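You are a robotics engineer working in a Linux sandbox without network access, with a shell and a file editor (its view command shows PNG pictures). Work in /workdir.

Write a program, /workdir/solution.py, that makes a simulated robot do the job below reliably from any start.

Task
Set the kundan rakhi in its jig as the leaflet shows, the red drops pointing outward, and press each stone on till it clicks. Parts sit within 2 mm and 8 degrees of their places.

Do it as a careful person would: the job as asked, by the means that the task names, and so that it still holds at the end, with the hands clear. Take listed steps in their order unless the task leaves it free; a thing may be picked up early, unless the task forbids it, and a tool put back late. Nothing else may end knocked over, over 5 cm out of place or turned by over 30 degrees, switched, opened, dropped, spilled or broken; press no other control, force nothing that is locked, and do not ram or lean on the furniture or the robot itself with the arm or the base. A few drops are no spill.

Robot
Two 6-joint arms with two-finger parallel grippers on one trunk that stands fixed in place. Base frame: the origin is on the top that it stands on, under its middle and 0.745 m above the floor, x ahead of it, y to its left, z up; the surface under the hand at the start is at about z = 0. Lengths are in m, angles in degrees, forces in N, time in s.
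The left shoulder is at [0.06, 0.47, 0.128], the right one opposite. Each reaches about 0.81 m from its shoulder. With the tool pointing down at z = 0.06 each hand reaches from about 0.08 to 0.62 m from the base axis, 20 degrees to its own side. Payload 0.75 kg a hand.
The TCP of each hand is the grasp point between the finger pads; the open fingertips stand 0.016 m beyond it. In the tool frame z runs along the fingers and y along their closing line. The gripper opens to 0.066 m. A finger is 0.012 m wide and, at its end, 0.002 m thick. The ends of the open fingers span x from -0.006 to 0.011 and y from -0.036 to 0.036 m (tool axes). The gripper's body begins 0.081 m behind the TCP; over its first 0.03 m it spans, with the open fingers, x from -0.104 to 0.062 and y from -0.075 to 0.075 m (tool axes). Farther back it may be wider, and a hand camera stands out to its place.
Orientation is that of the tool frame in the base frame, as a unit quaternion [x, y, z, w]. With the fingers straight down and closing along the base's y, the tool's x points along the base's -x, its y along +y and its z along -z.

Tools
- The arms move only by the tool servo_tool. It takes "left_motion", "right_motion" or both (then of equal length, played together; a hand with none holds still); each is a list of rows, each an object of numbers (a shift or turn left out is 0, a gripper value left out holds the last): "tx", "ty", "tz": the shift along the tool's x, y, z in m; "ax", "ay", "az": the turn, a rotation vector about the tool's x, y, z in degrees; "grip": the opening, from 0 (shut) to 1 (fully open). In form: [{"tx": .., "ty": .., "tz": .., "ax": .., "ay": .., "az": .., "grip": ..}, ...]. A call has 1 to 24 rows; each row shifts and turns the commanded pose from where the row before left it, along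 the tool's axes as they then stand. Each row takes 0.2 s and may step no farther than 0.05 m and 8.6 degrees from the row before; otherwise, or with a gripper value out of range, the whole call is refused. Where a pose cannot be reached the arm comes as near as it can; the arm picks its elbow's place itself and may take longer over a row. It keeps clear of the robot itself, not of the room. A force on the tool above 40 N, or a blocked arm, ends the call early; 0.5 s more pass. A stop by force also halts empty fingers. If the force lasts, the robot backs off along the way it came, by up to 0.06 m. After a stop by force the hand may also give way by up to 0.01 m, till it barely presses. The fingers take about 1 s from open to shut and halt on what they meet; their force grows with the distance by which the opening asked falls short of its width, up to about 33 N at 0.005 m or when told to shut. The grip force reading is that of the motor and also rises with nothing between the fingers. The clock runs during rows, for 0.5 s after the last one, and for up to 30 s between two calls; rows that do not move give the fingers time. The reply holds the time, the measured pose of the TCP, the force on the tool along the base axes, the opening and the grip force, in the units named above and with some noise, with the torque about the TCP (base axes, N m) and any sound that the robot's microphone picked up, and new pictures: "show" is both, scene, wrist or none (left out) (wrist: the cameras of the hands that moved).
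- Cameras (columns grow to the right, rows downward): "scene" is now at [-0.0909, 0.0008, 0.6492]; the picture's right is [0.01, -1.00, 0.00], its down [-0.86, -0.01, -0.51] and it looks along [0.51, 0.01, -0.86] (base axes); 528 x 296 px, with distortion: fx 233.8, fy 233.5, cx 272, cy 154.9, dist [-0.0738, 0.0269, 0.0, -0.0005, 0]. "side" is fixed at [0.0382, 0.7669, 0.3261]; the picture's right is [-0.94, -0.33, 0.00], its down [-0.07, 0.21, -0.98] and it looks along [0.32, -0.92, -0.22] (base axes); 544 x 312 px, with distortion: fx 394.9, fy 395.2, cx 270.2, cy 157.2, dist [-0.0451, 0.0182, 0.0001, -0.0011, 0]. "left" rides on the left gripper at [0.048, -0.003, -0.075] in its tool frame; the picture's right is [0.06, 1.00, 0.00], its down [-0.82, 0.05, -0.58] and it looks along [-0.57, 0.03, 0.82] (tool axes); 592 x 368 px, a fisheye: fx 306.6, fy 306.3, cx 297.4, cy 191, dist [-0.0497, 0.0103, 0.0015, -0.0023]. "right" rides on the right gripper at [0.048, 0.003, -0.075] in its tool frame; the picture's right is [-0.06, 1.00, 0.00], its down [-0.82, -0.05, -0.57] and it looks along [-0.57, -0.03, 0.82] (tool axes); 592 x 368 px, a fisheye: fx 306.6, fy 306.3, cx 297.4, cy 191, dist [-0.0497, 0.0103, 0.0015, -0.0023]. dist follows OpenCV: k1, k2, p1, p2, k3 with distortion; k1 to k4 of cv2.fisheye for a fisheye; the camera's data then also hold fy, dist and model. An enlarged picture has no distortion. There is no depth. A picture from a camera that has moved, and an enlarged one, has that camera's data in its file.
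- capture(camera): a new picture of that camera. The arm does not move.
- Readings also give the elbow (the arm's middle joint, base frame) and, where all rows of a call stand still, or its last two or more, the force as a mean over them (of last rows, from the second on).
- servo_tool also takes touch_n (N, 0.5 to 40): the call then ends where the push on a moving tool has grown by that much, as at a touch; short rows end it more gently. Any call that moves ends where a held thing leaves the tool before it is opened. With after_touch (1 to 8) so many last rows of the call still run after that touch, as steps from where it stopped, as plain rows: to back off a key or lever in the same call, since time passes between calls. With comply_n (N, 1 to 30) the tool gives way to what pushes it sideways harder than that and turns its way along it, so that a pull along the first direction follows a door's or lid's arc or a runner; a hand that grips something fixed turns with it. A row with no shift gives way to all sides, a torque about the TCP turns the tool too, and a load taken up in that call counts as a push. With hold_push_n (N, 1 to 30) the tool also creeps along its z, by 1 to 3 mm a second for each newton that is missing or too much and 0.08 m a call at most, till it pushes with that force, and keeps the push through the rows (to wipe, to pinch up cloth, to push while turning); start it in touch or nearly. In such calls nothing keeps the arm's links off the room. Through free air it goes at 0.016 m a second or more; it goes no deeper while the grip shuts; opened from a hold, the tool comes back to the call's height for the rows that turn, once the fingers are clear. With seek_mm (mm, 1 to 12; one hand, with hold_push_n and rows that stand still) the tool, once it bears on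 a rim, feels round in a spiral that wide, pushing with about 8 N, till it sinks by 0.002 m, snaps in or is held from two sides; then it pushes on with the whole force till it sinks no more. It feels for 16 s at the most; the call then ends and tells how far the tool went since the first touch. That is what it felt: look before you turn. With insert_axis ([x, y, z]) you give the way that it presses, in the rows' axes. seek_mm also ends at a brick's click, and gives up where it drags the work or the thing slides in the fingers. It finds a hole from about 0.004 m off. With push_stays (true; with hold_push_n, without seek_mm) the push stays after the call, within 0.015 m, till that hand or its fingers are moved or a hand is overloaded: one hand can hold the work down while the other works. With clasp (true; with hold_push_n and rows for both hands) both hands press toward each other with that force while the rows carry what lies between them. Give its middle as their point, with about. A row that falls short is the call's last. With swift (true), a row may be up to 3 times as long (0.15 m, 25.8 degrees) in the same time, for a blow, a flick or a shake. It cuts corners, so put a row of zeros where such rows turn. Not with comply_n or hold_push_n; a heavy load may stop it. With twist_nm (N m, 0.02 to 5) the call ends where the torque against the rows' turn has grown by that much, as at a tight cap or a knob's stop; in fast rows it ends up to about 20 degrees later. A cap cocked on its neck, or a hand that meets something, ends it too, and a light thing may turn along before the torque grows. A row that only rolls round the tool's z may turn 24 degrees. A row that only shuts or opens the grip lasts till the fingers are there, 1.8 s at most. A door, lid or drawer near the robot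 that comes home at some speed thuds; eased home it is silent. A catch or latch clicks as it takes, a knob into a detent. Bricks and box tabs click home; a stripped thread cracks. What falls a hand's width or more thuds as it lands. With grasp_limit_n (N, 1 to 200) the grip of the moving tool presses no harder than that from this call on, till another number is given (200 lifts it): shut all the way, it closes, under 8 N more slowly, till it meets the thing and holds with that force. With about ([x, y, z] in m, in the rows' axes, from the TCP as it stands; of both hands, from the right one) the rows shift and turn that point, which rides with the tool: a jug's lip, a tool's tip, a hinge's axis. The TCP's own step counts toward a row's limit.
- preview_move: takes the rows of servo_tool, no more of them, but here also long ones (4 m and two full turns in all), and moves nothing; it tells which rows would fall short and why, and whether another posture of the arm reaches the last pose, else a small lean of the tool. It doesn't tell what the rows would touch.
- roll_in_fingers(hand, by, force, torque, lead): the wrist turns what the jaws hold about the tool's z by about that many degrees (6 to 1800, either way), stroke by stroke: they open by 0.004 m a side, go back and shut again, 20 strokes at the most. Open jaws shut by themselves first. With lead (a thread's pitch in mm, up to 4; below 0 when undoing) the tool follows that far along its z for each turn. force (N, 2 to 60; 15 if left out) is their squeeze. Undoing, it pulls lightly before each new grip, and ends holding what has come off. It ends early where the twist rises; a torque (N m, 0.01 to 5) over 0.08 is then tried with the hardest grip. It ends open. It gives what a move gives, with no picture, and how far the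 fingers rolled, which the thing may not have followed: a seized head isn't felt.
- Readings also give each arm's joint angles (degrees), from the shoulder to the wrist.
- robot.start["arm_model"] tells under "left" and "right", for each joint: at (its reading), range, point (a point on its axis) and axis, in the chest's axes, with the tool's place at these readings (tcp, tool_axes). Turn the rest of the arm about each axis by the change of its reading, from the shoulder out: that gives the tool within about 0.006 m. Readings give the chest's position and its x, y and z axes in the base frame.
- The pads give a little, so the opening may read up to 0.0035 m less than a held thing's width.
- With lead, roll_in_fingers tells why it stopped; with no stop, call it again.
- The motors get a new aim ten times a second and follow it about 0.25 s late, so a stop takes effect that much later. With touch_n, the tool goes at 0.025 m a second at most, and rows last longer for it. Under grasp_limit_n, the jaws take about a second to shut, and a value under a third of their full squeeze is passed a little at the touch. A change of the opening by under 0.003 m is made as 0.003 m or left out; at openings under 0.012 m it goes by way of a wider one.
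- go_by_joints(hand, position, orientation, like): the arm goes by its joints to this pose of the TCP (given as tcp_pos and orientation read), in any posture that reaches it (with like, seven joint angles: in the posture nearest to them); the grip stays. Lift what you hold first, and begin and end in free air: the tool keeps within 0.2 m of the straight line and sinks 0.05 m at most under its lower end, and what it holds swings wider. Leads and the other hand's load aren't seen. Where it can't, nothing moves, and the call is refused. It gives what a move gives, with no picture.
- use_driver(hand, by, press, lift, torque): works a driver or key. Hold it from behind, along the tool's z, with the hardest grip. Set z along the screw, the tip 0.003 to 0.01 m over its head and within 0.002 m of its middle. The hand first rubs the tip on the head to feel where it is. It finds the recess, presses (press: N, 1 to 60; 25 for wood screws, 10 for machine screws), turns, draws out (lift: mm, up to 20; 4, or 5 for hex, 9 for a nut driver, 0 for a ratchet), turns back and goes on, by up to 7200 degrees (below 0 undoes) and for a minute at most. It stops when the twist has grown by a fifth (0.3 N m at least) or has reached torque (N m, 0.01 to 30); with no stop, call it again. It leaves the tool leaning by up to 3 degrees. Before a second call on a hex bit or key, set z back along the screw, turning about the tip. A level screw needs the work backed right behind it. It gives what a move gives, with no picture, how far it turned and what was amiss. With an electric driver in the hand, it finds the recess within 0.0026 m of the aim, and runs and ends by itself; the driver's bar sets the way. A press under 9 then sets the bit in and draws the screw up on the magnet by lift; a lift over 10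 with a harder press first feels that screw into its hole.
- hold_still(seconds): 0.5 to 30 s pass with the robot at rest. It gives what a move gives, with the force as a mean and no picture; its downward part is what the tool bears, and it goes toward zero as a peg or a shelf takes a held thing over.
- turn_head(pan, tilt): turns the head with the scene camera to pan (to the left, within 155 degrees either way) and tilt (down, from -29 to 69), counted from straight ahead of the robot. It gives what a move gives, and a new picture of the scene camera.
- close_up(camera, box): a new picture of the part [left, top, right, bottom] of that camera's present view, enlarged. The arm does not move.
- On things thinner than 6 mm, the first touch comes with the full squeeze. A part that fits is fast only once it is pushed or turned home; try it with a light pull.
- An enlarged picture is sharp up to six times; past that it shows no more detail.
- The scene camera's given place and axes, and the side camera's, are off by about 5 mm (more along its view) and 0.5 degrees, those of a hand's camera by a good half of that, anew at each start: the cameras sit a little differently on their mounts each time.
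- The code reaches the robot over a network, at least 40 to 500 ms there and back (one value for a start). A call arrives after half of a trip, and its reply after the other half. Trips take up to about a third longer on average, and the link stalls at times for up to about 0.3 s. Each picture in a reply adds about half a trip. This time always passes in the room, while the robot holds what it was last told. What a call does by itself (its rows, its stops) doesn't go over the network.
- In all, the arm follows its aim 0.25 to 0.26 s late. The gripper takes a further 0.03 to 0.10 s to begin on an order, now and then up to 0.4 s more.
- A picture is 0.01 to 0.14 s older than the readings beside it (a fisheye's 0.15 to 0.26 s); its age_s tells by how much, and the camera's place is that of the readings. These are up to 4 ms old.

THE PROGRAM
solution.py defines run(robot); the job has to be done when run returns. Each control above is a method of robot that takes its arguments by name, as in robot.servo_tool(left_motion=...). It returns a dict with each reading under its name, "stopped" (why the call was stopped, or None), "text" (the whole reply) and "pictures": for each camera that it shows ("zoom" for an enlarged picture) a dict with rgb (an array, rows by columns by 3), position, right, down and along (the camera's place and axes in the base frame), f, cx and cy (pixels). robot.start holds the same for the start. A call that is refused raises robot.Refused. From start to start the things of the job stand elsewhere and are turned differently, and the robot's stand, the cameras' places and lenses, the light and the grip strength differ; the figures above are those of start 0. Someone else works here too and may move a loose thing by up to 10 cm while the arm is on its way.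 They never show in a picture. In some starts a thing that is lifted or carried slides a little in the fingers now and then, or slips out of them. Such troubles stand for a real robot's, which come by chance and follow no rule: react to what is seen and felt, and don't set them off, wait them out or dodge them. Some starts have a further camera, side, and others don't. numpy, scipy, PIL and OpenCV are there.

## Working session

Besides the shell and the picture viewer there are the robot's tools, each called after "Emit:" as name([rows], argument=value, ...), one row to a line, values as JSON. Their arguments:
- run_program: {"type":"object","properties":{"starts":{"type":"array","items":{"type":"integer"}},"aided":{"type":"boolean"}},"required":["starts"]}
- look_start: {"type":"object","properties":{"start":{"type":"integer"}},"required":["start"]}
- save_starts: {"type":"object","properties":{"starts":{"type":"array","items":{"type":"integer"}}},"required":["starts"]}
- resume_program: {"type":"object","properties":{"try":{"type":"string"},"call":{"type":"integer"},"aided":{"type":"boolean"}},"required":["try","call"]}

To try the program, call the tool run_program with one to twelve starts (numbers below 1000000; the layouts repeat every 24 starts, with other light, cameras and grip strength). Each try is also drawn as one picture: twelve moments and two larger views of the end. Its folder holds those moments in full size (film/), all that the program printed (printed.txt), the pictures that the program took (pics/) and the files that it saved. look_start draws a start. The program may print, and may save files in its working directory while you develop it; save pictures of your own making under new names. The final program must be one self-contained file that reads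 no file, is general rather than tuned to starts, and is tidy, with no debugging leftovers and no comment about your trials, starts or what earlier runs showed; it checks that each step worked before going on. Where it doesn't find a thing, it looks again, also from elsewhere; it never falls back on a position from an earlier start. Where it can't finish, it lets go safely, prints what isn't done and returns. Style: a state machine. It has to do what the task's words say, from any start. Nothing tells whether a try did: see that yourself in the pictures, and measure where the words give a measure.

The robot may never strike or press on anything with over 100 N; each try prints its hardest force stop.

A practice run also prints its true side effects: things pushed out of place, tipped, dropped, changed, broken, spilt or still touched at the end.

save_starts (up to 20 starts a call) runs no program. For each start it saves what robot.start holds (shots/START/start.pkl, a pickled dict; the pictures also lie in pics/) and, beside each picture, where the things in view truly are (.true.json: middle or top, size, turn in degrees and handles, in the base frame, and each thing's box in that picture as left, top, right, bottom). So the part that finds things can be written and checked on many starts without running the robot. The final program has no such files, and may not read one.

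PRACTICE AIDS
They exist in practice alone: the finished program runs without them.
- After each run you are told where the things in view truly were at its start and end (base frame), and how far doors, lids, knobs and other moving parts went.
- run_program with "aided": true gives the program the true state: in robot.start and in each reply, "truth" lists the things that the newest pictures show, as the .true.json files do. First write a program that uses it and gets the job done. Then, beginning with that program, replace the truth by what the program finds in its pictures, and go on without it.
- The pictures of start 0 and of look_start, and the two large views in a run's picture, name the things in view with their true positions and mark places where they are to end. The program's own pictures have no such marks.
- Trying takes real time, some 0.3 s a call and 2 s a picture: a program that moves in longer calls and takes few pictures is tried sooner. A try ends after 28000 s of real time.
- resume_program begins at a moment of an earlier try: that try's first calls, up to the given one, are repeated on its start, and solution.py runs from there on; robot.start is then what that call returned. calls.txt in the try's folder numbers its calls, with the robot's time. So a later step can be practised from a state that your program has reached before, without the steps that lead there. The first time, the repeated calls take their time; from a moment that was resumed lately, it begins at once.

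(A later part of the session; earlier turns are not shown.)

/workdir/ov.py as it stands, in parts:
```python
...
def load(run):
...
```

Emit:
run_program(starts=[418,431,444,457,470,483])

```text
start 418: the program ran to its end; ended at 746 s after 596 calls; force stops 0; side effects: none; picture: runs/035_start418/film.png
truly, at the start (base frame, m): crystal border middle [0.435, 0.145, 0.023], turned -90.0 degrees; ball chain border middle [0.353, 0.22, 0.023], turned -90.0 degrees; ruby border middle [0.435, 0.22, 0.023], turned -90.0 degrees; centre tile middle [0.365, 0.147, 0.022], turned -90.0 degrees; drop stone middle [0.458, -0.095, 0.024], turned 0.0 degrees; drop stone middle [0.458, -0.175, 0.024], turned 0.0 degrees; drop stone middle [0.414, -0.135, 0.024], turned 0.0 degrees; drop stone middle [0.37, -0.215, 0.024], turned 0.0 degrees; round stone middle [0.455, -0.135, 0.024], turned -90.0 degrees; round stone middle [0.411, -0.215, 0.024], turned -90.0 degrees; round stone middle [0.367, -0.095, 0.024], turned -90.0 degrees; round stone middle [0.367, -0.175, 0.024], turned -90.0 degrees; round stone middle [0.411, -0.175, 0.024], turned -90.0 degrees; rakhi tie middle [0.305, 0.119, 0.014]; rakhi backing middle [0.348, 0.015, 0.034], turned -90.0 degrees; rakhi tie middle [0.308, -0.088, 0.014]
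truly, at the end (base frame, m): crystal border middle [0.347, 0.015, 0.03], turned -139.0 degrees; ball chain border middle [0.347, 0.015, 0.033], turned 40.0 degrees; ruby border middle [0.347, 0.015, 0.036], turned -139.0 degrees; centre tile middle [0.347, 0.015, 0.038], turned -49.0 degrees; drop stone middle [0.327, 0.038, 0.031], turned 131.0 degrees; drop stone middle [0.37, 0.035, 0.031], turned 41.0 degrees; drop stone middle [0.324, -0.005, 0.031], turned -138.0 degrees; drop stone middle [0.367, -0.008, 0.031], turned -49.0 degrees; round stone middle [0.31, 0.018, 0.031], turned -94.0 degrees; round stone middle [0.345, -0.022, 0.031], turned -49.0 degrees; round stone middle [0.384, 0.012, 0.031], turned 41.0 degrees; round stone middle [0.35, 0.052, 0.031], turned -48.0 degrees; round stone middle [0.347, 0.015, 0.044], turned -94.0 degrees; orange t-shirt middle [0.371, 0.454, 0.032], its own corners (two of the hem, then the upper outer ends) [[0.292, 0.45, 0.001], [0.364, 0.458, 0.001], [0.42, 0.356, 0.001], [0.316, 0.531, 0.001]], the middle of its top edge [0.455, 0.432, 0.005], 20% lying open; rakhi tie middle [0.306, 0.118, 0.014]
Step 2: stopped in row 6 (left hand): the held thing left the tool; the commanded pose is now the measured one
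Step 3: the ruby border has slid in the fingers

start 431: the program ran to its end; ended at 648 s after 517 calls; force stops 0; side effects: none; picture: runs/035_start431/film.png
truly, at the start (base frame, m): crystal border middle [0.385, 0.045, 0.023], turned -90.0 degrees; ball chain border middle [0.303, 0.12, 0.023], turned -90.0 degrees; ruby border middle [0.385, 0.12, 0.023], turned -90.0 degrees; centre tile middle [0.315, 0.047, 0.022], turned -90.0 degrees; drop stone middle [0.408, -0.195, 0.024], turned 0.0 degrees; drop stone middle [0.408, -0.275, 0.024], turned 0.0 degrees; drop stone middle [0.364, -0.235, 0.024], turned 0.0 degrees; drop stone middle [0.32, -0.315, 0.024], turned 0.0 degrees; round stone middle [0.405, -0.235, 0.024], turned -90.0 degrees; round stone middle [0.361, -0.315, 0.024], turned -90.0 degrees; round stone middle [0.317, -0.195, 0.024], turned -90.0 degrees; round stone middle [0.317, -0.275, 0.024], turned -90.0 degrees; round stone middle [0.361, -0.275, 0.024], turned -90.0 degrees; rakhi tie middle [0.255, 0.019, 0.014]; rakhi backing middle [0.298, -0.085, 0.034], turned -90.0 degrees; rakhi board middle [0.323, -0.085, 0.014], turned -90.0 degrees
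truly, at the end (base frame, m): crystal border middle [0.298, -0.086, 0.03], turned -137.0 degrees; ball chain border middle [0.298, -0.086, 0.033], turned -46.0 degrees; ruby border middle [0.298, -0.086, 0.036], turned -47.0 degrees; centre tile middle [0.298, -0.086, 0.038], turned -46.0 degrees; drop stone middle [0.276, -0.107, 0.031], turned -137.0 degrees; drop stone middle [0.32, -0.065, 0.031], turned 44.0 degrees; drop stone middle [0.277, -0.063, 0.031], turned 134.0 degrees; drop stone middle [0.319, -0.108, 0.031], turned -47.0 degrees; round stone middle [0.261, -0.085, 0.031], turned -92.0 degrees; round stone middle [0.297, -0.123, 0.031], turned -47.0 degrees; round stone middle [0.335, -0.087, 0.031], turned -134.0 degrees; round stone middle [0.299, -0.049, 0.031], turned -45.0 degrees; round stone middle [0.298, -0.086, 0.044], turned -92.0 degrees; orange t-shirt middle [0.321, 0.355, 0.032], its own corners (two of the hem, then the upper outer ends) [[0.242, 0.35, 0.001], [0.314, 0.358, 0.001], [0.37, 0.256, 0.001], [0.266, 0.431, 0.001]], the middle of its top edge [0.405, 0.332, 0.005], 20% lying open; rakhi tie middle [0.257, -0.188, 0.014]; rakhi backing middle [0.298, -0.086, 0.034], turned -92.0 degrees

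start 444: the program ran to its end; ended at 714 s after 546 calls; force stops 0; side effects: none; picture: runs/035_start444/film.png
truly, at the start (base frame, m): crystal border middle [0.385, 0.195, 0.023], turned -90.0 degrees; ball chain border middle [0.303, 0.27, 0.023], turned -90.0 degrees; ruby border middle [0.385, 0.27, 0.023], turned -90.0 degrees; centre tile middle [0.315, 0.197, 0.022], turned -90.0 degrees; drop stone middle [0.408, -0.045, 0.024], turned 0.0 degrees; drop stone middle [0.408, -0.125, 0.024], turned 0.0 degrees; drop stone middle [0.364, -0.085, 0.024], turned 0.0 degrees; drop stone middle [0.32, -0.165, 0.024], turned 0.0 degrees; round stone middle [0.405, -0.085, 0.024], turned -90.0 degrees; round stone middle [0.361, -0.165, 0.024], turned -90.0 degrees; round stone middle [0.317, -0.045, 0.024], turned -90.0 degrees; round stone middle [0.317, -0.125, 0.024], turned -90.0 degrees; round stone middle [0.361, -0.125, 0.024], turned -90.0 degrees; rakhi backing middle [0.298, 0.065, 0.034], turned -90.0 degrees; rakhi tie middle [0.255, 0.169, 0.014]; rakhi board middle [0.323, 0.065, 0.014], turned -90.0 degrees
truly, at the end (base frame, m): crystal border middle [0.297, 0.065, 0.03], turned -136.0 degrees; ball chain border middle [0.298, 0.065, 0.033], turned -136.0 degrees; ruby border middle [0.297, 0.065, 0.036], turned -135.0 degrees; centre tile middle [0.297, 0.065, 0.038], turned -44.0 degrees; drop stone middle [0.275, 0.043, 0.031], turned -135.0 degrees; drop stone middle [0.319, 0.086, 0.031], turned 44.0 degrees; drop stone middle [0.276, 0.087, 0.031], turned 136.0 degrees; drop stone middle [0.319, 0.043, 0.031], turned -45.0 degrees; round stone middle [0.26, 0.065, 0.031], turned -1.0 degrees; round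 stone middle [0.298, 0.102, 0.031], turned -44.0 degrees; round stone middle [0.335, 0.064, 0.031], turned -45.0 degrees; round stone middle [0.297, 0.028, 0.031], turned -46.0 degrees; round stone middle [0.297, 0.065, 0.044], turned -90.0 degrees; orange t-shirt middle [0.321, 0.504, 0.032], its own corners (two of the hem, then the upper outer ends) [[0.242, 0.5, 0.001], [0.314, 0.508, 0.001], [0.37, 0.406, 0.001], [0.266, 0.581, 0.001]], the middle of its top edge [0.405, 0.482, 0.005], 20% lying open; rakhi tie middle [0.255, 0.169, 0.014]
Step 1: the crystal border has slid in the fingers
Step 6: the red drop stone does not get down to its stud
Step 6: the red drop stone does not get down to its stud

start 457: the program ran to its end; ended at 711 s after 511 calls; force stops 0; side effects: none; picture: runs/035_start457/film.png
truly, at the start (base frame, m): crystal border middle [0.385, 0.145, 0.023], turned -90.0 degrees; ball chain border middle [0.303, 0.22, 0.023], turned -90.0 degrees; ruby border middle [0.385, 0.22, 0.023], turned -90.0 degrees; centre tile middle [0.315, 0.147, 0.022], turned -90.0 degrees; drop stone middle [0.408, -0.095, 0.024], turned 0.0 degrees; drop stone middle [0.408, -0.175, 0.024], turned 0.0 degrees; drop stone middle [0.364, -0.135, 0.024], turned 0.0 degrees; drop stone middle [0.32, -0.215, 0.024], turned 0.0 degrees; round stone middle [0.405, -0.135, 0.024], turned -90.0 degrees; round stone middle [0.361, -0.215, 0.024], turned -90.0 degrees; round stone middle [0.317, -0.095, 0.024], turned -90.0 degrees; round stone middle [0.317, -0.175, 0.024], turned -90.0 degrees; round stone middle [0.361, -0.175, 0.024], turned -90.0 degrees; rakhi backing middle [0.298, 0.015, 0.034], turned -90.0 degrees; rakhi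 tie middle [0.258, -0.088, 0.014]; rakhi board middle [0.323, 0.015, 0.014], turned -90.0 degrees
truly, at the end (base frame, m): crystal border middle [0.298, 0.014, 0.03], turned -46.0 degrees; ball chain border middle [0.298, 0.015, 0.033], turned -46.0 degrees; ruby border middle [0.298, 0.015, 0.036], turned -136.0 degrees; centre tile middle [0.298, 0.014, 0.038], turned -47.0 degrees; drop stone middle [0.276, 0.036, 0.031], turned 136.0 degrees; drop stone middle [0.32, 0.036, 0.031], turned 44.0 degrees; drop stone middle [0.276, -0.007, 0.031], turned -136.0 degrees; drop stone middle [0.319, -0.008, 0.031], turned -46.0 degrees; round stone middle [0.299, 0.051, 0.031], turned -46.0 degrees; round stone middle [0.297, -0.023, 0.031], turned -45.0 degrees; round stone middle [0.261, 0.015, 0.031], turned -135.0 degrees; round stone middle [0.335, 0.014, 0.031], turned -136.0 degrees; round stone middle [0.298, 0.014, 0.044], turned -91.0 degrees; orange t-shirt middle [0.321, 0.454, 0.032], its own corners (two of the hem, then the upper outer ends) [[0.242, 0.45, 0.001], [0.314, 0.458, 0.001], [0.37, 0.356, 0.001], [0.266, 0.531, 0.001]], the middle of its top edge [0.405, 0.432, 0.005], 20% lying open; rakhi tie middle [0.255, 0.118, 0.014]

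start 470: the program ran to its end; ended at 888 s after 539 calls; force stops 0; side effects: none; picture: runs/035_start470/film.png
truly, at the start (base frame, m): crystal border middle [0.385, 0.195, 0.023], turned -90.0 degrees; ball chain border middle [0.303, 0.27, 0.023], turned -90.0 degrees; ruby border middle [0.385, 0.27, 0.023], turned -90.0 degrees; centre tile middle [0.315, 0.197, 0.022], turned -90.0 degrees; drop stone middle [0.408, -0.045, 0.024], turned 0.0 degrees; drop stone middle [0.408, -0.125, 0.024], turned 0.0 degrees; drop stone middle [0.364, -0.085, 0.024], turned 0.0 degrees; drop stone middle [0.32, -0.165, 0.024], turned 0.0 degrees; round stone middle [0.405, -0.085, 0.024], turned -90.0 degrees; round stone middle [0.361, -0.165, 0.024], turned -90.0 degrees; round stone middle [0.317, -0.045, 0.024], turned -90.0 degrees; round stone middle [0.317, -0.125, 0.024], turned -90.0 degrees; round stone middle [0.361, -0.125, 0.024], turned -90.0 degrees; rakhi tie middle [0.258, -0.037, 0.014]; rakhi backing middle [0.298, 0.065, 0.034], turned -90.0 degrees; rakhi tie middle [0.255, 0.169, 0.014]
truly, at the end (base frame, m): crystal border middle [0.294, 0.06, 0.031], turned -132.0 degrees; ball chain border middle [0.294, 0.06, 0.034], turned -132.0 degrees; ruby border middle [0.294, 0.06, 0.037], turned -132.0 degrees; centre tile middle [0.294, 0.06, 0.04], turned -42.0 degrees; drop stone middle [0.273, 0.038, 0.034], turned -133.0 degrees; drop stone middle [0.315, 0.083, 0.032], turned 48.0 degrees; drop stone middle [0.271, 0.081, 0.033], turned 137.0 degrees; drop stone middle [0.317, 0.039, 0.033], turned -43.0 degrees; round stone middle [0.257, 0.059, 0.034], turned 2.0 degrees; round stone middle [0.296, 0.023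, 0.034], turned -42.0 degrees; round stone middle [0.331, 0.062, 0.032], turned -41.0 degrees; round stone middle [0.292, 0.097, 0.032], turned 137.0 degrees; round stone middle [0.294, 0.061, 0.046], turned -87.0 degrees; orange t-shirt middle [0.321, 0.505, 0.032], its own corners (two of the hem, then the upper outer ends) [[0.242, 0.5, 0.001], [0.314, 0.508, 0.001], [0.37, 0.406, 0.001], [0.266, 0.581, 0.001]], the middle of its top edge [0.405, 0.482, 0.005], 20% lying open; rakhi tie middle [0.253, 0.167, 0.014]

start 483: the program ran to its end; ended at 717 s after 520 calls; force stops 0; side effects: none; picture: runs/035_start483/film.png
truly, at the start (base frame, m): crystal border middle [0.385, 0.195, 0.023], turned -90.0 degrees; ball chain border middle [0.303, 0.27, 0.023], turned -90.0 degrees; ruby border middle [0.385, 0.27, 0.023], turned -90.0 degrees; centre tile middle [0.315, 0.197, 0.022], turned -90.0 degrees; drop stone middle [0.408, -0.045, 0.024], turned 0.0 degrees; drop stone middle [0.408, -0.125, 0.024], turned 0.0 degrees; drop stone middle [0.364, -0.085, 0.024], turned 0.0 degrees; drop stone middle [0.32, -0.165, 0.024], turned 0.0 degrees; round stone middle [0.405, -0.085, 0.024], turned -90.0 degrees; round stone middle [0.361, -0.165, 0.024], turned -90.0 degrees; round stone middle [0.317, -0.045, 0.024], turned -90.0 degrees; round stone middle [0.317, -0.125, 0.024], turned -90.0 degrees; round stone middle [0.361, -0.125, 0.024], turned -90.0 degrees; rakhi backing middle [0.298, 0.065, 0.034], turned -90.0 degrees; rakhi tie middle [0.255, 0.169, 0.014]; rakhi board middle [0.323, 0.065, 0.014], turned -90.0 degrees
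truly, at the end (base frame, m): crystal border middle [0.296, 0.065, 0.03], turned -133.0 degrees; ball chain border middle [0.296, 0.065, 0.033], turned -133.0 degrees; ruby border middle [0.297, 0.065, 0.036], turned -133.0 degrees; centre tile middle [0.297, 0.065, 0.038], turned -44.0 degrees; drop stone middle [0.276, 0.042, 0.031], turned -133.0 degrees; drop stone middle [0.318, 0.088, 0.031], turned 48.0 degrees; drop stone middle [0.274, 0.086, 0.031], turned 138.0 degrees; drop stone middle [0.319, 0.044, 0.031], turned -43.0 degrees; round stone middle [0.26, 0.064, 0.031], turned -1.0 degrees; round stone middle [0.298, 0.028, 0.031], turned -44.0 degrees; round stone middle [0.334, 0.066, 0.031], turned -41.0 degrees; round stone middle [0.295, 0.102, 0.031], turned 137.0 degrees; round stone middle [0.297, 0.065, 0.044], turned -88.0 degrees; orange t-shirt middle [0.321, 0.505, 0.032], its own corners (two of the hem, then the upper outer ends) [[0.242, 0.5, 0.001], [0.314, 0.508, 0.001], [0.37, 0.406, 0.001], [0.266, 0.581, 0.001]], the middle of its top edge [0.405, 0.482, 0.005], 20% lying open; rakhi tie middle [0.255, 0.169, 0.014]; rakhi leaflet middle [0.571, 0.125, 0.133], turned -92.0 degrees
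```

View /workdir/runs/035_start470/film.png

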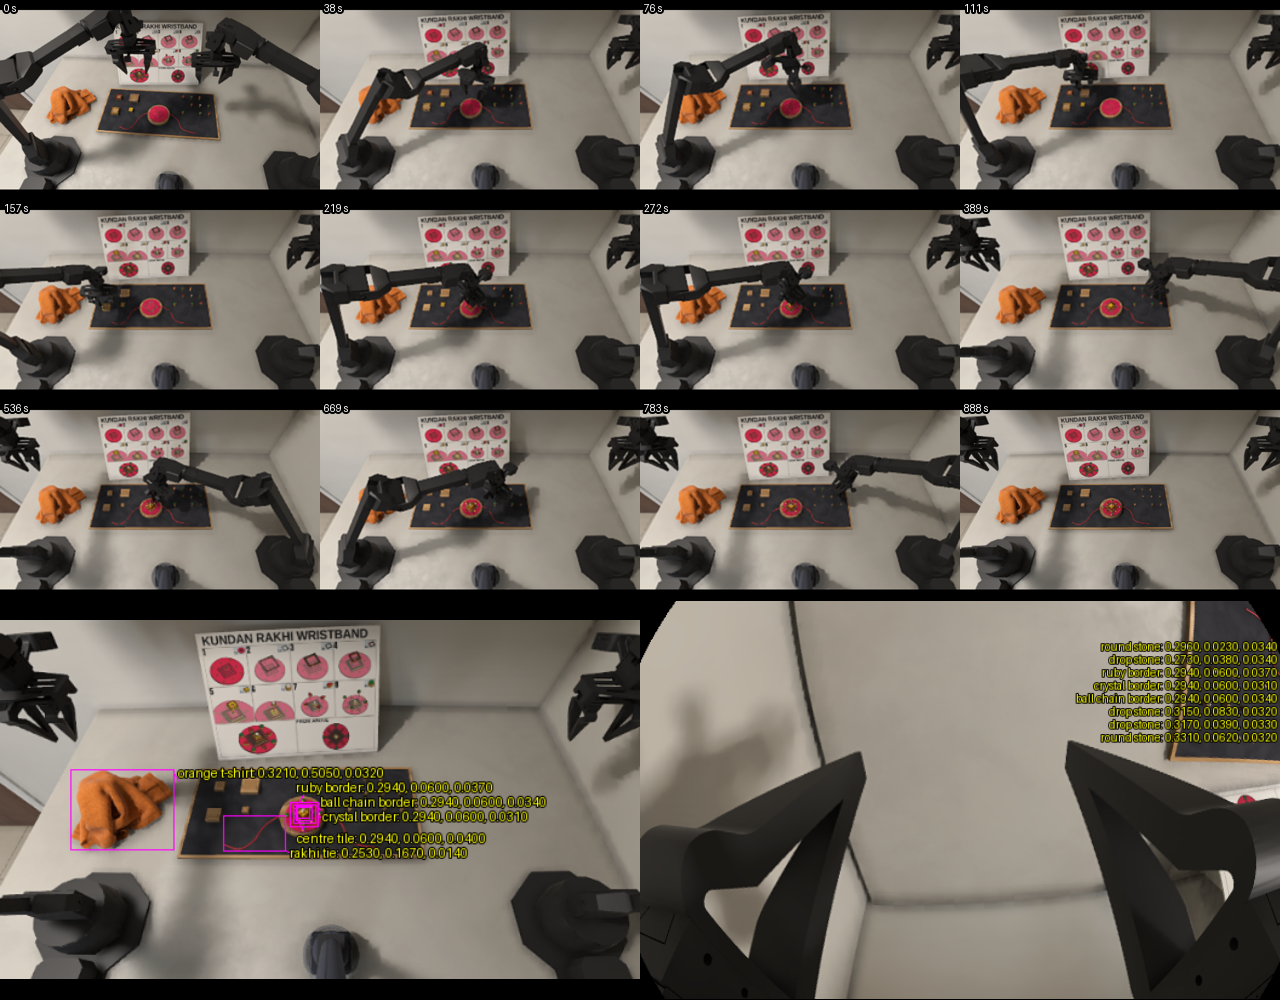

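```bash
cd /workdir && cat keep.sh; ls runs/035_start470 runs/035_start470/pics | head -40; ls runs/035_start470/pics | wc -l; head -c 1500 runs/035_start470/calls.txt; df -h . | tail -1
```

```text
cd /workdir
for d in runs/$1*; do n=$(basename $d); mkdir -p data/$n; cp -n $d/pics/*zoom*.png data/$n/; done
du -sh data
runs/035_start470:
calls.txt
film
film.png
pics
printed.txt
solution.py

runs/035_start470/pics:
000_left.json
000_left.png
000_right.json
000_right.png
000_scene.json
000_scene.png
000_side.json
000_side.png
004_scene.json
004_scene.png
005_zoom.json
005_zoom.png
006_zoom.json
006_zoom.png
007_zoom.json
007_zoom.png
008_zoom.json
008_zoom.png
009_zoom.json
009_zoom.png
012_zoom.json
012_zoom.png
016_zoom.json
016_zoom.png
019_zoom.json
019_zoom.png
022_zoom.json
022_zoom.png
025_zoom.json
025_zoom.png
029_zoom.json
292
1 3.6 s servo_tool
2 7.5 s servo_tool
3 9.0 s turn_head
4 9.6 s close_up
5 10.3 s close_up
6 10.9 s close_up
7 11.5 s close_up
8 12.1 s close_up
9 18.6 s servo_tool
10 19.0 s close_up
11 26.1 s servo_tool
12 28.2 s servo_tool
13 28.6 s close_up
14 32.5 s servo_tool
15 32.9 s close_up
16 37.9 s servo_tool
17 38.4 s close_up
18 43.4 s servo_tool
19 43.8 s close_up
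20 49.9 s servo_tool
21 51.0 s servo_tool
22 51.5 s close_up
23 56.2 s servo_tool
24 56.6 s close_up
25 62.6 s servo_tool
26 66.0 s servo_tool
27 66.4 s close_up
28 70.5 s servo_tool
29 70.9 s close_up
30 75.2 s servo_tool
31 75.6 s close_up
32 81.7 s servo_tool
33 83.2 s servo_tool
34 85.1 s servo_tool
35 85.6 s close_up
36 87.9 s servo_tool
37 88.2 s close_up
38 93.1 s servo_tool
39 93.5 s close_up
40 95.5 s servo_tool
41 95.9 s close_up
42 98.3 s servo_tool
43 99.4 s servo_tool
44 100.5 s servo_tool
45 101.7 s servo_tool
46 103.8 s servo_tool
47 104.9 s servo_tool
48 106.0 s servo_tool
49 107.2 s servo_tool
50 108.3 s servo_tool
51 108.7 s close_up
52 111.0 s servo_tool
53 112.5 s servo_tool
54 116.8 s servo_tool
55 117.2 s close_up
56 117.9 s close_up
57 120.3 s servo_tool
58 121.5 s servo_tool
59 122.6 s servo_tool
60 123.8 s servo_tool
61 124.1 s close_up
62 125.5 s servo_tool
63 126.7 s servo_tool
64 127.8 s servo_tool
65 128.9 s servo_tool
66 130.1 s servo_tool
67 131.9 s servo_tool
68 133.5 s servo_tool
69 135.4 s servo_tool
70 135.8 s close_up
71 136.5 s close_up
72 140.5 s servo_tool
73 140.9 s close_up
74 /dev/vda        252G  5.8G   76G   8% /
```

```bash
cd /workdir && mkdir -p data/035_start470 && cp runs/035_start470/pics/*zoom* data/035_start470/ && python3 - <<'E'
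import cv2,glob,json,numpy as np
fs=sorted(glob.glob('data/035_start470/*zoom.png'))
ims=[]
for f in fs:
    im=cv2.imread(f); j=json.load(open(f[:-3]+'json'))
    r=(im[...,2].astype(int)>1.8*im[...,1]+10).mean()
    n=int(f.split('/')[-1].split('_')[0])
    if r>0.15 and j.get('f',j.get('fx'))<1100 and n>60:
        s=cv2.resize(im,(300,300),interpolation=cv2.INTER_AREA);cv2.putText(s,str(n),(3,16),0,.6,(255,255,255),2);ims.append(s)
print(len(fs),len(ims))
while len(ims)%5: ims.append(ims[0]*0)
cv2.imwrite('pics/m.png',np.vstack([np.hstack(ims[i:i+5]) for i in range(0,len(ims),5)]))
E
```

```text
141 42
```

View /workdir/pics/m.png

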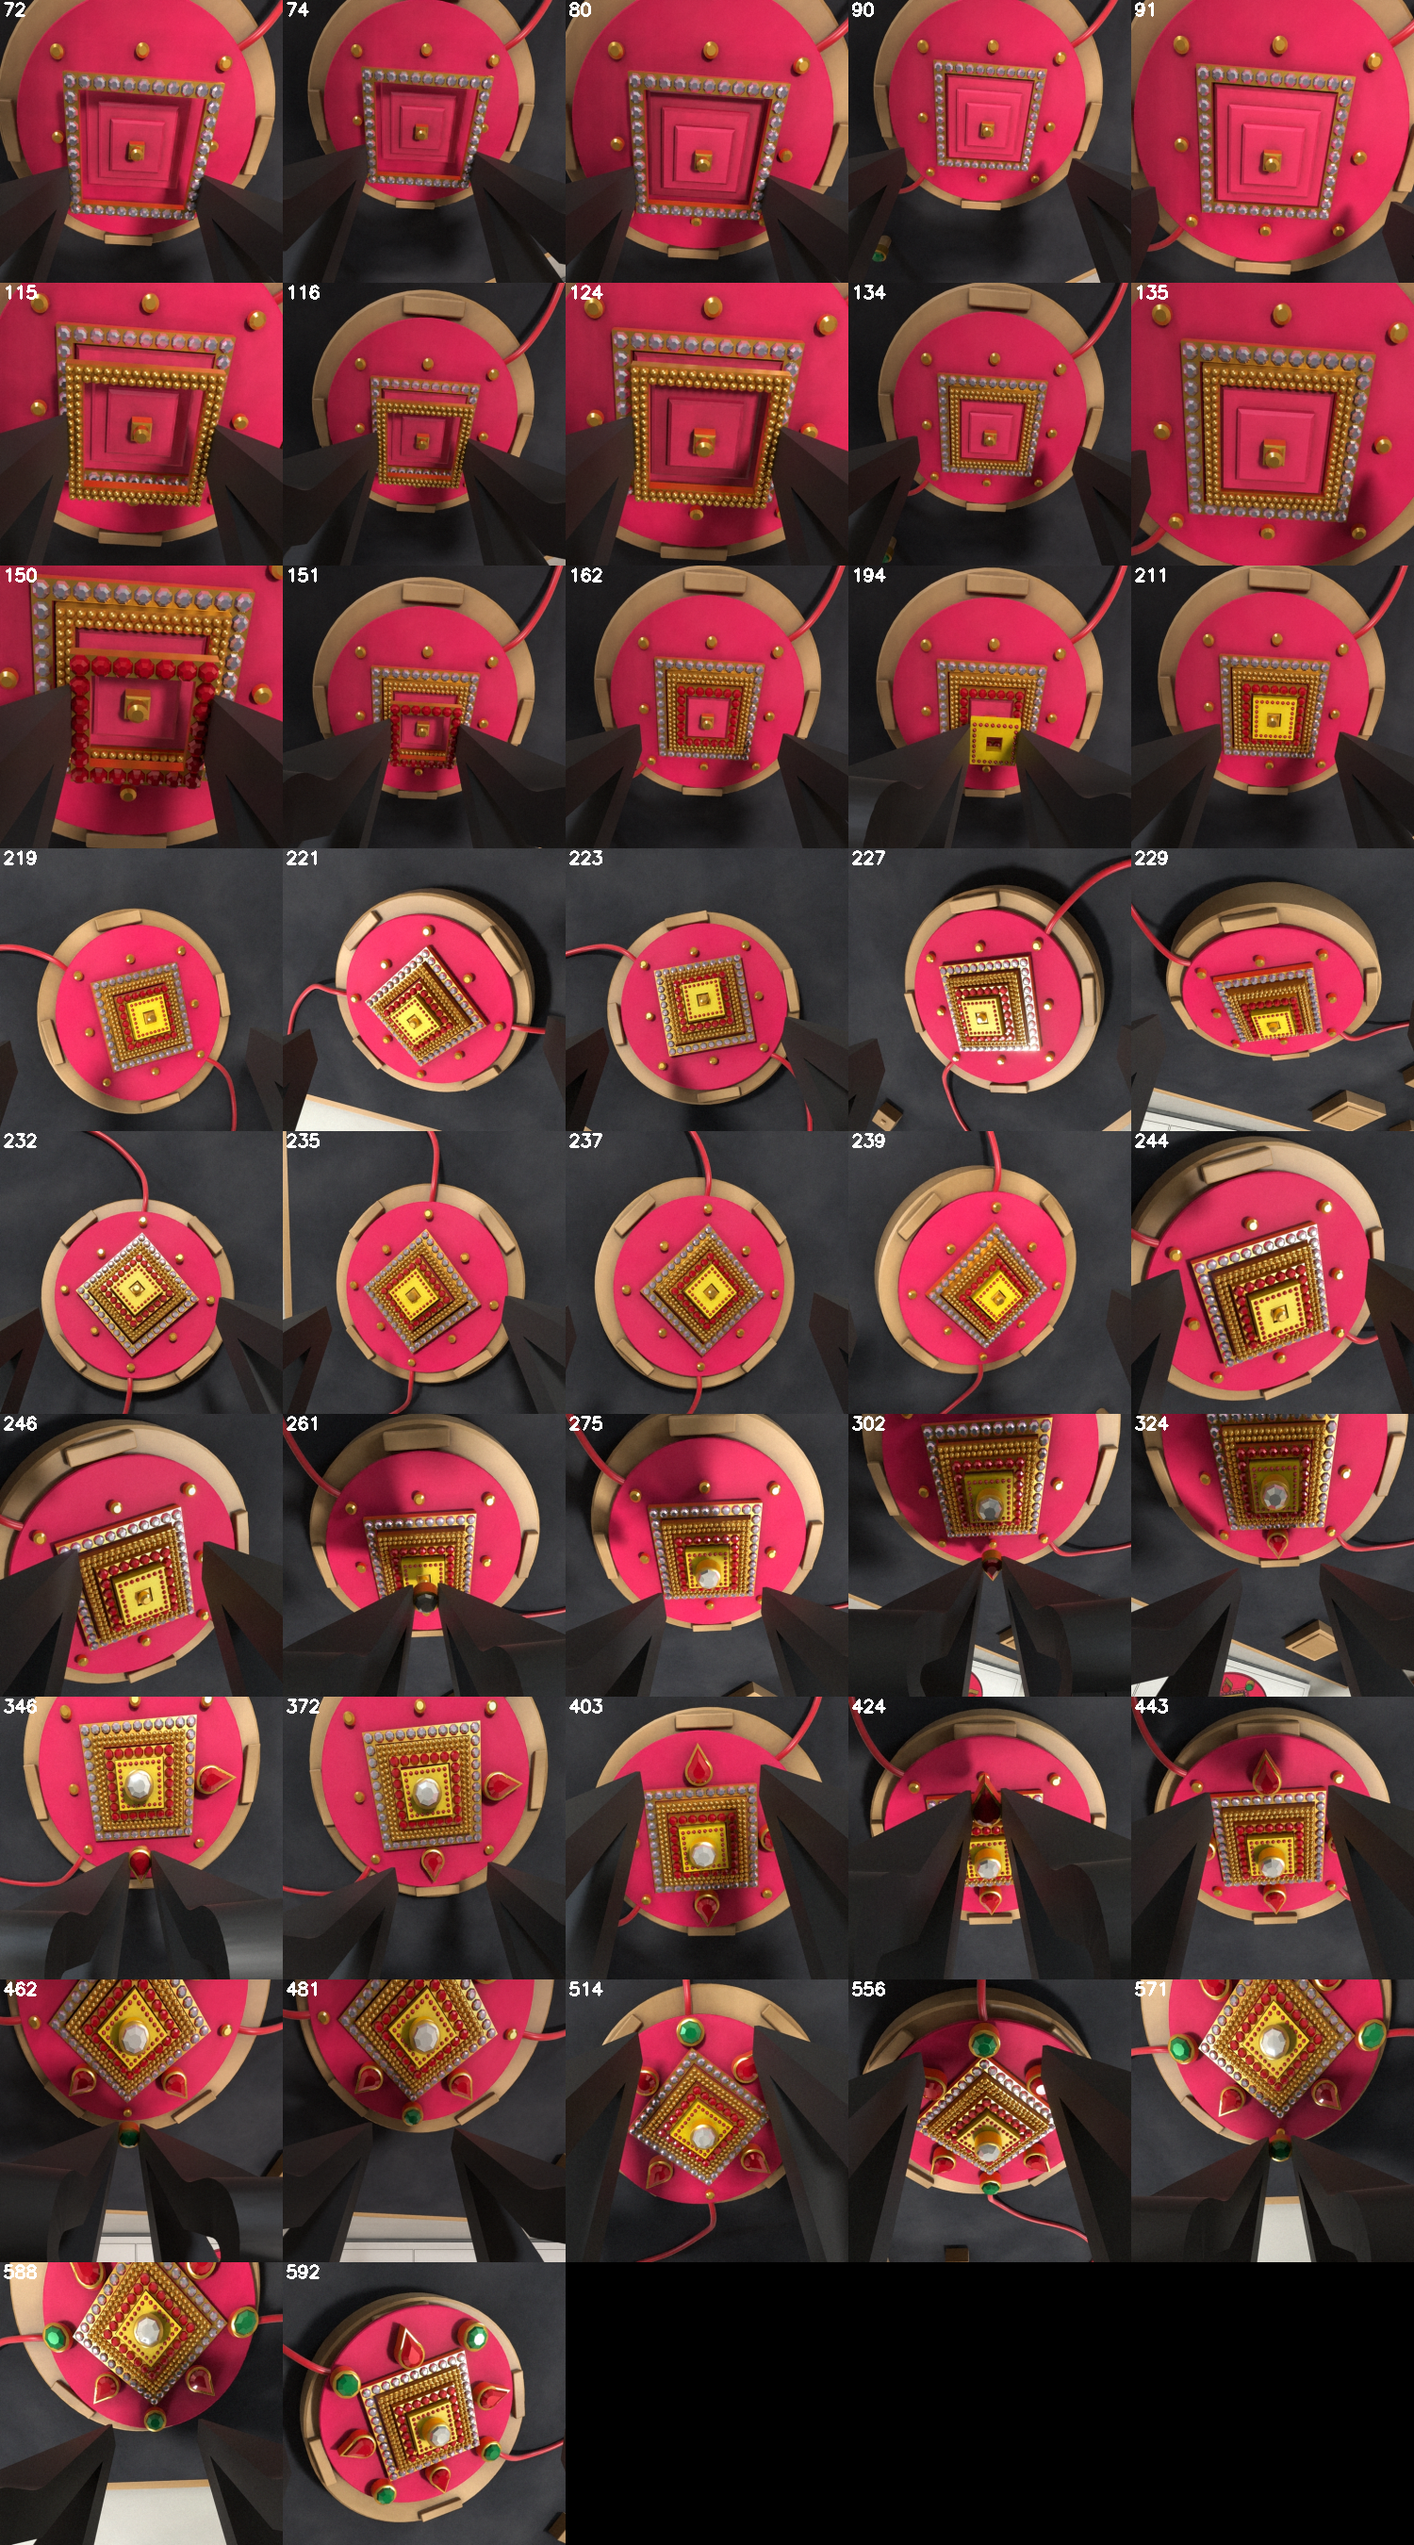

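```bash
cd /workdir && python3 - <<'E'
import cv2,glob,json,numpy as np
fs=sorted(glob.glob('data/035_start470/*zoom.png'))
ims=[]
for f in fs:
    im=cv2.imread(f); j=json.load(open(f[:-3]+'json'))
    n=int(f.split('/')[-1].split('_')[0])
    r=(im[...,2].astype(int)>1.8*im[...,1]+10).mean()
    if n>450 and j.get('f',j.get('fx'))<1100 and r>0.03:
        s=cv2.resize(im,(500,500),interpolation=cv2.INTER_AREA);cv2.putText(s,str(n),(3,16),0,.6,(255,255,255),2);ims.append(s)
print(len(fs),len(ims))
while len(ims)%3: ims.append(ims[0]*0)
cv2.imwrite('pics/m.png',np.vstack([np.hstack(ims[i:i+3]) for i in range(0,len(ims),3)]))
E
```

```text
141 9
```

View /workdir/pics/m.png

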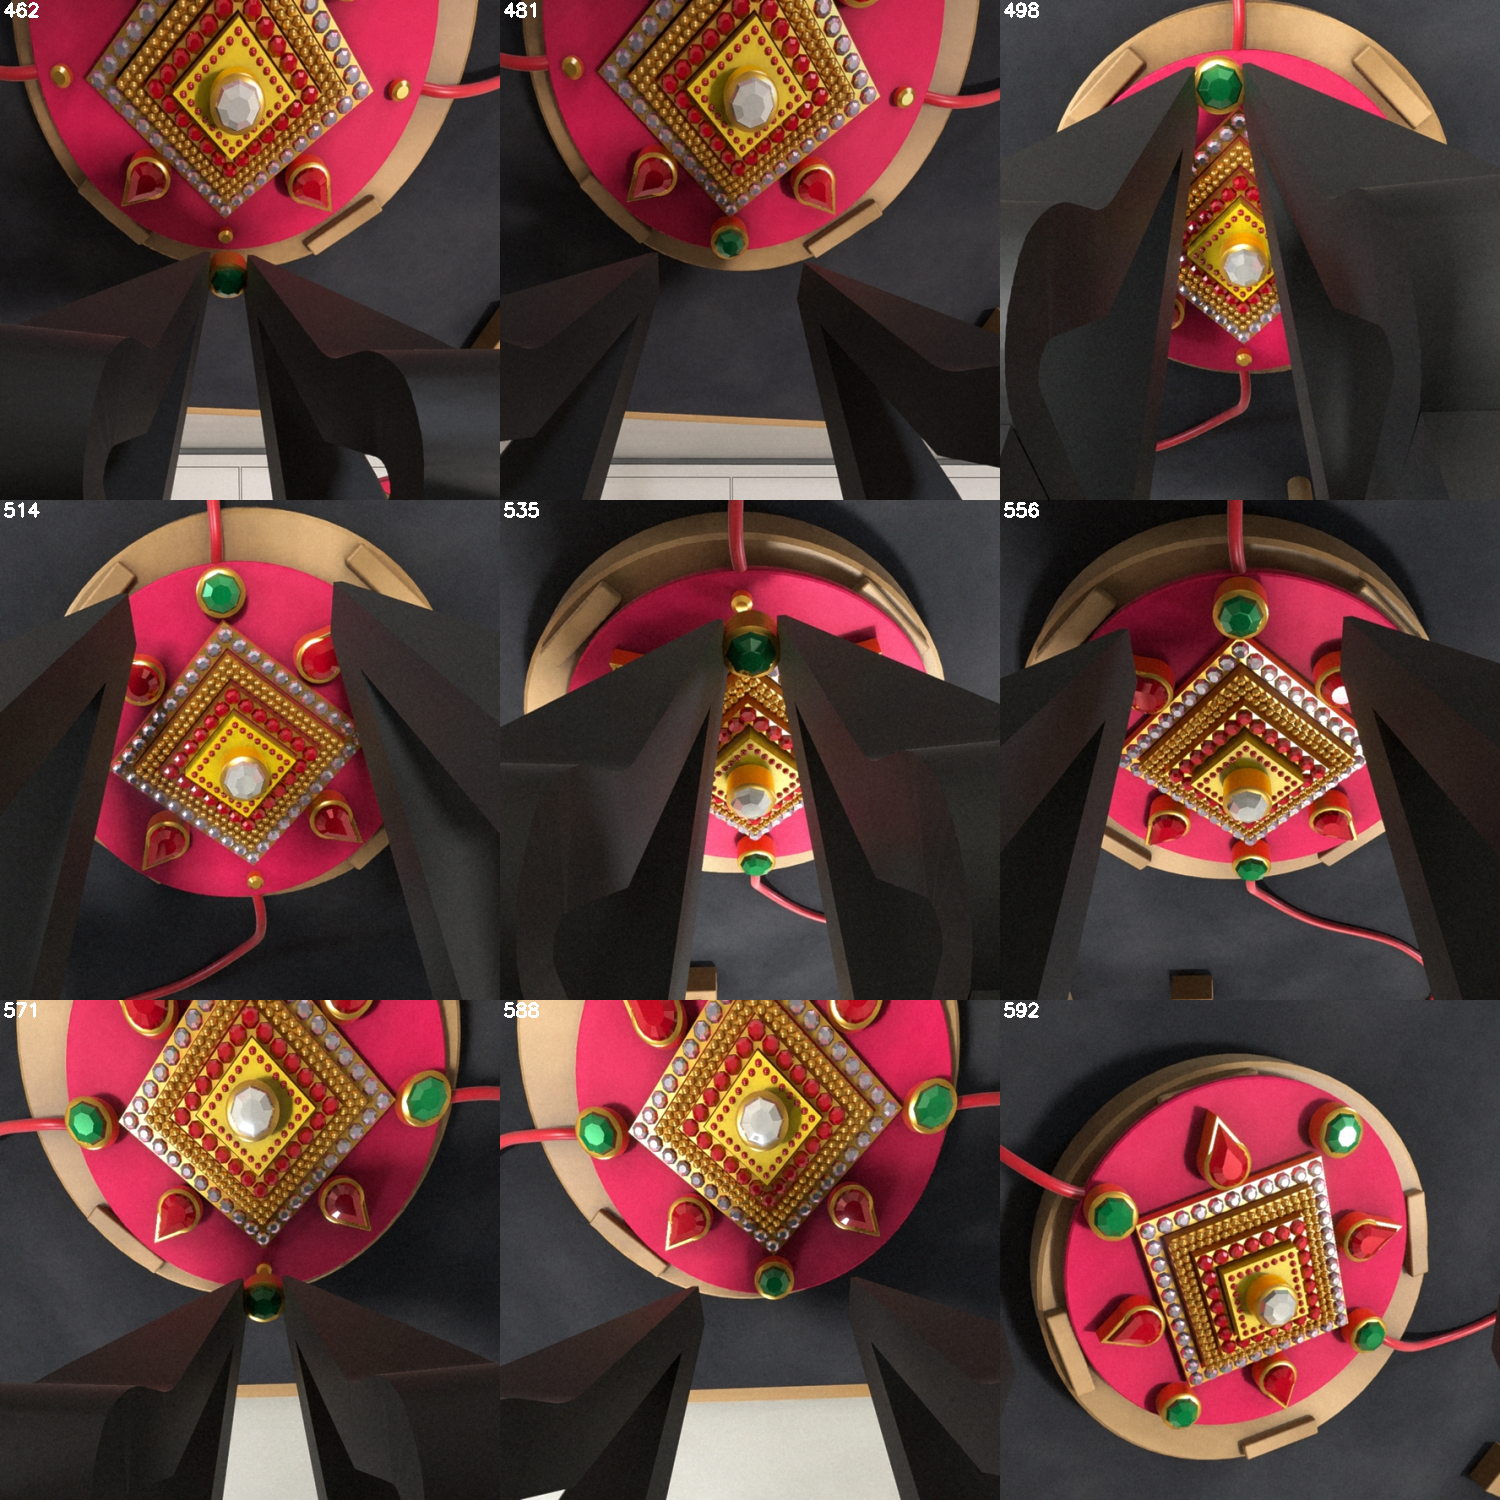

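```bash
cd /workdir && python3 - <<'E'
import cv2,glob,json,numpy as np
fs=sorted(glob.glob('data/035_start470/*zoom.png'))
ims=[]
for f in fs:
    im=cv2.imread(f); j=json.load(open(f[:-3]+'json'))
    n=int(f.split('/')[-1].split('_')[0])
    r=(im[...,2].astype(int)>1.8*im[...,1]+10).mean()
    if 270<n<450 and j.get('f',j.get('fx'))<1100 and r>0.03:
        s=cv2.resize(im,(500,500),interpolation=cv2.INTER_AREA);cv2.putText(s,str(n),(3,16),0,.6,(255,255,255),2);ims.append(s)
print(len(fs),len(ims))
while len(ims)%3: ims.append(ims[0]*0)
cv2.imwrite('pics/m.png',np.vstack([np.hstack(ims[i:i+3]) for i in range(0,len(ims),3)]))
E
```

```text
141 9
```

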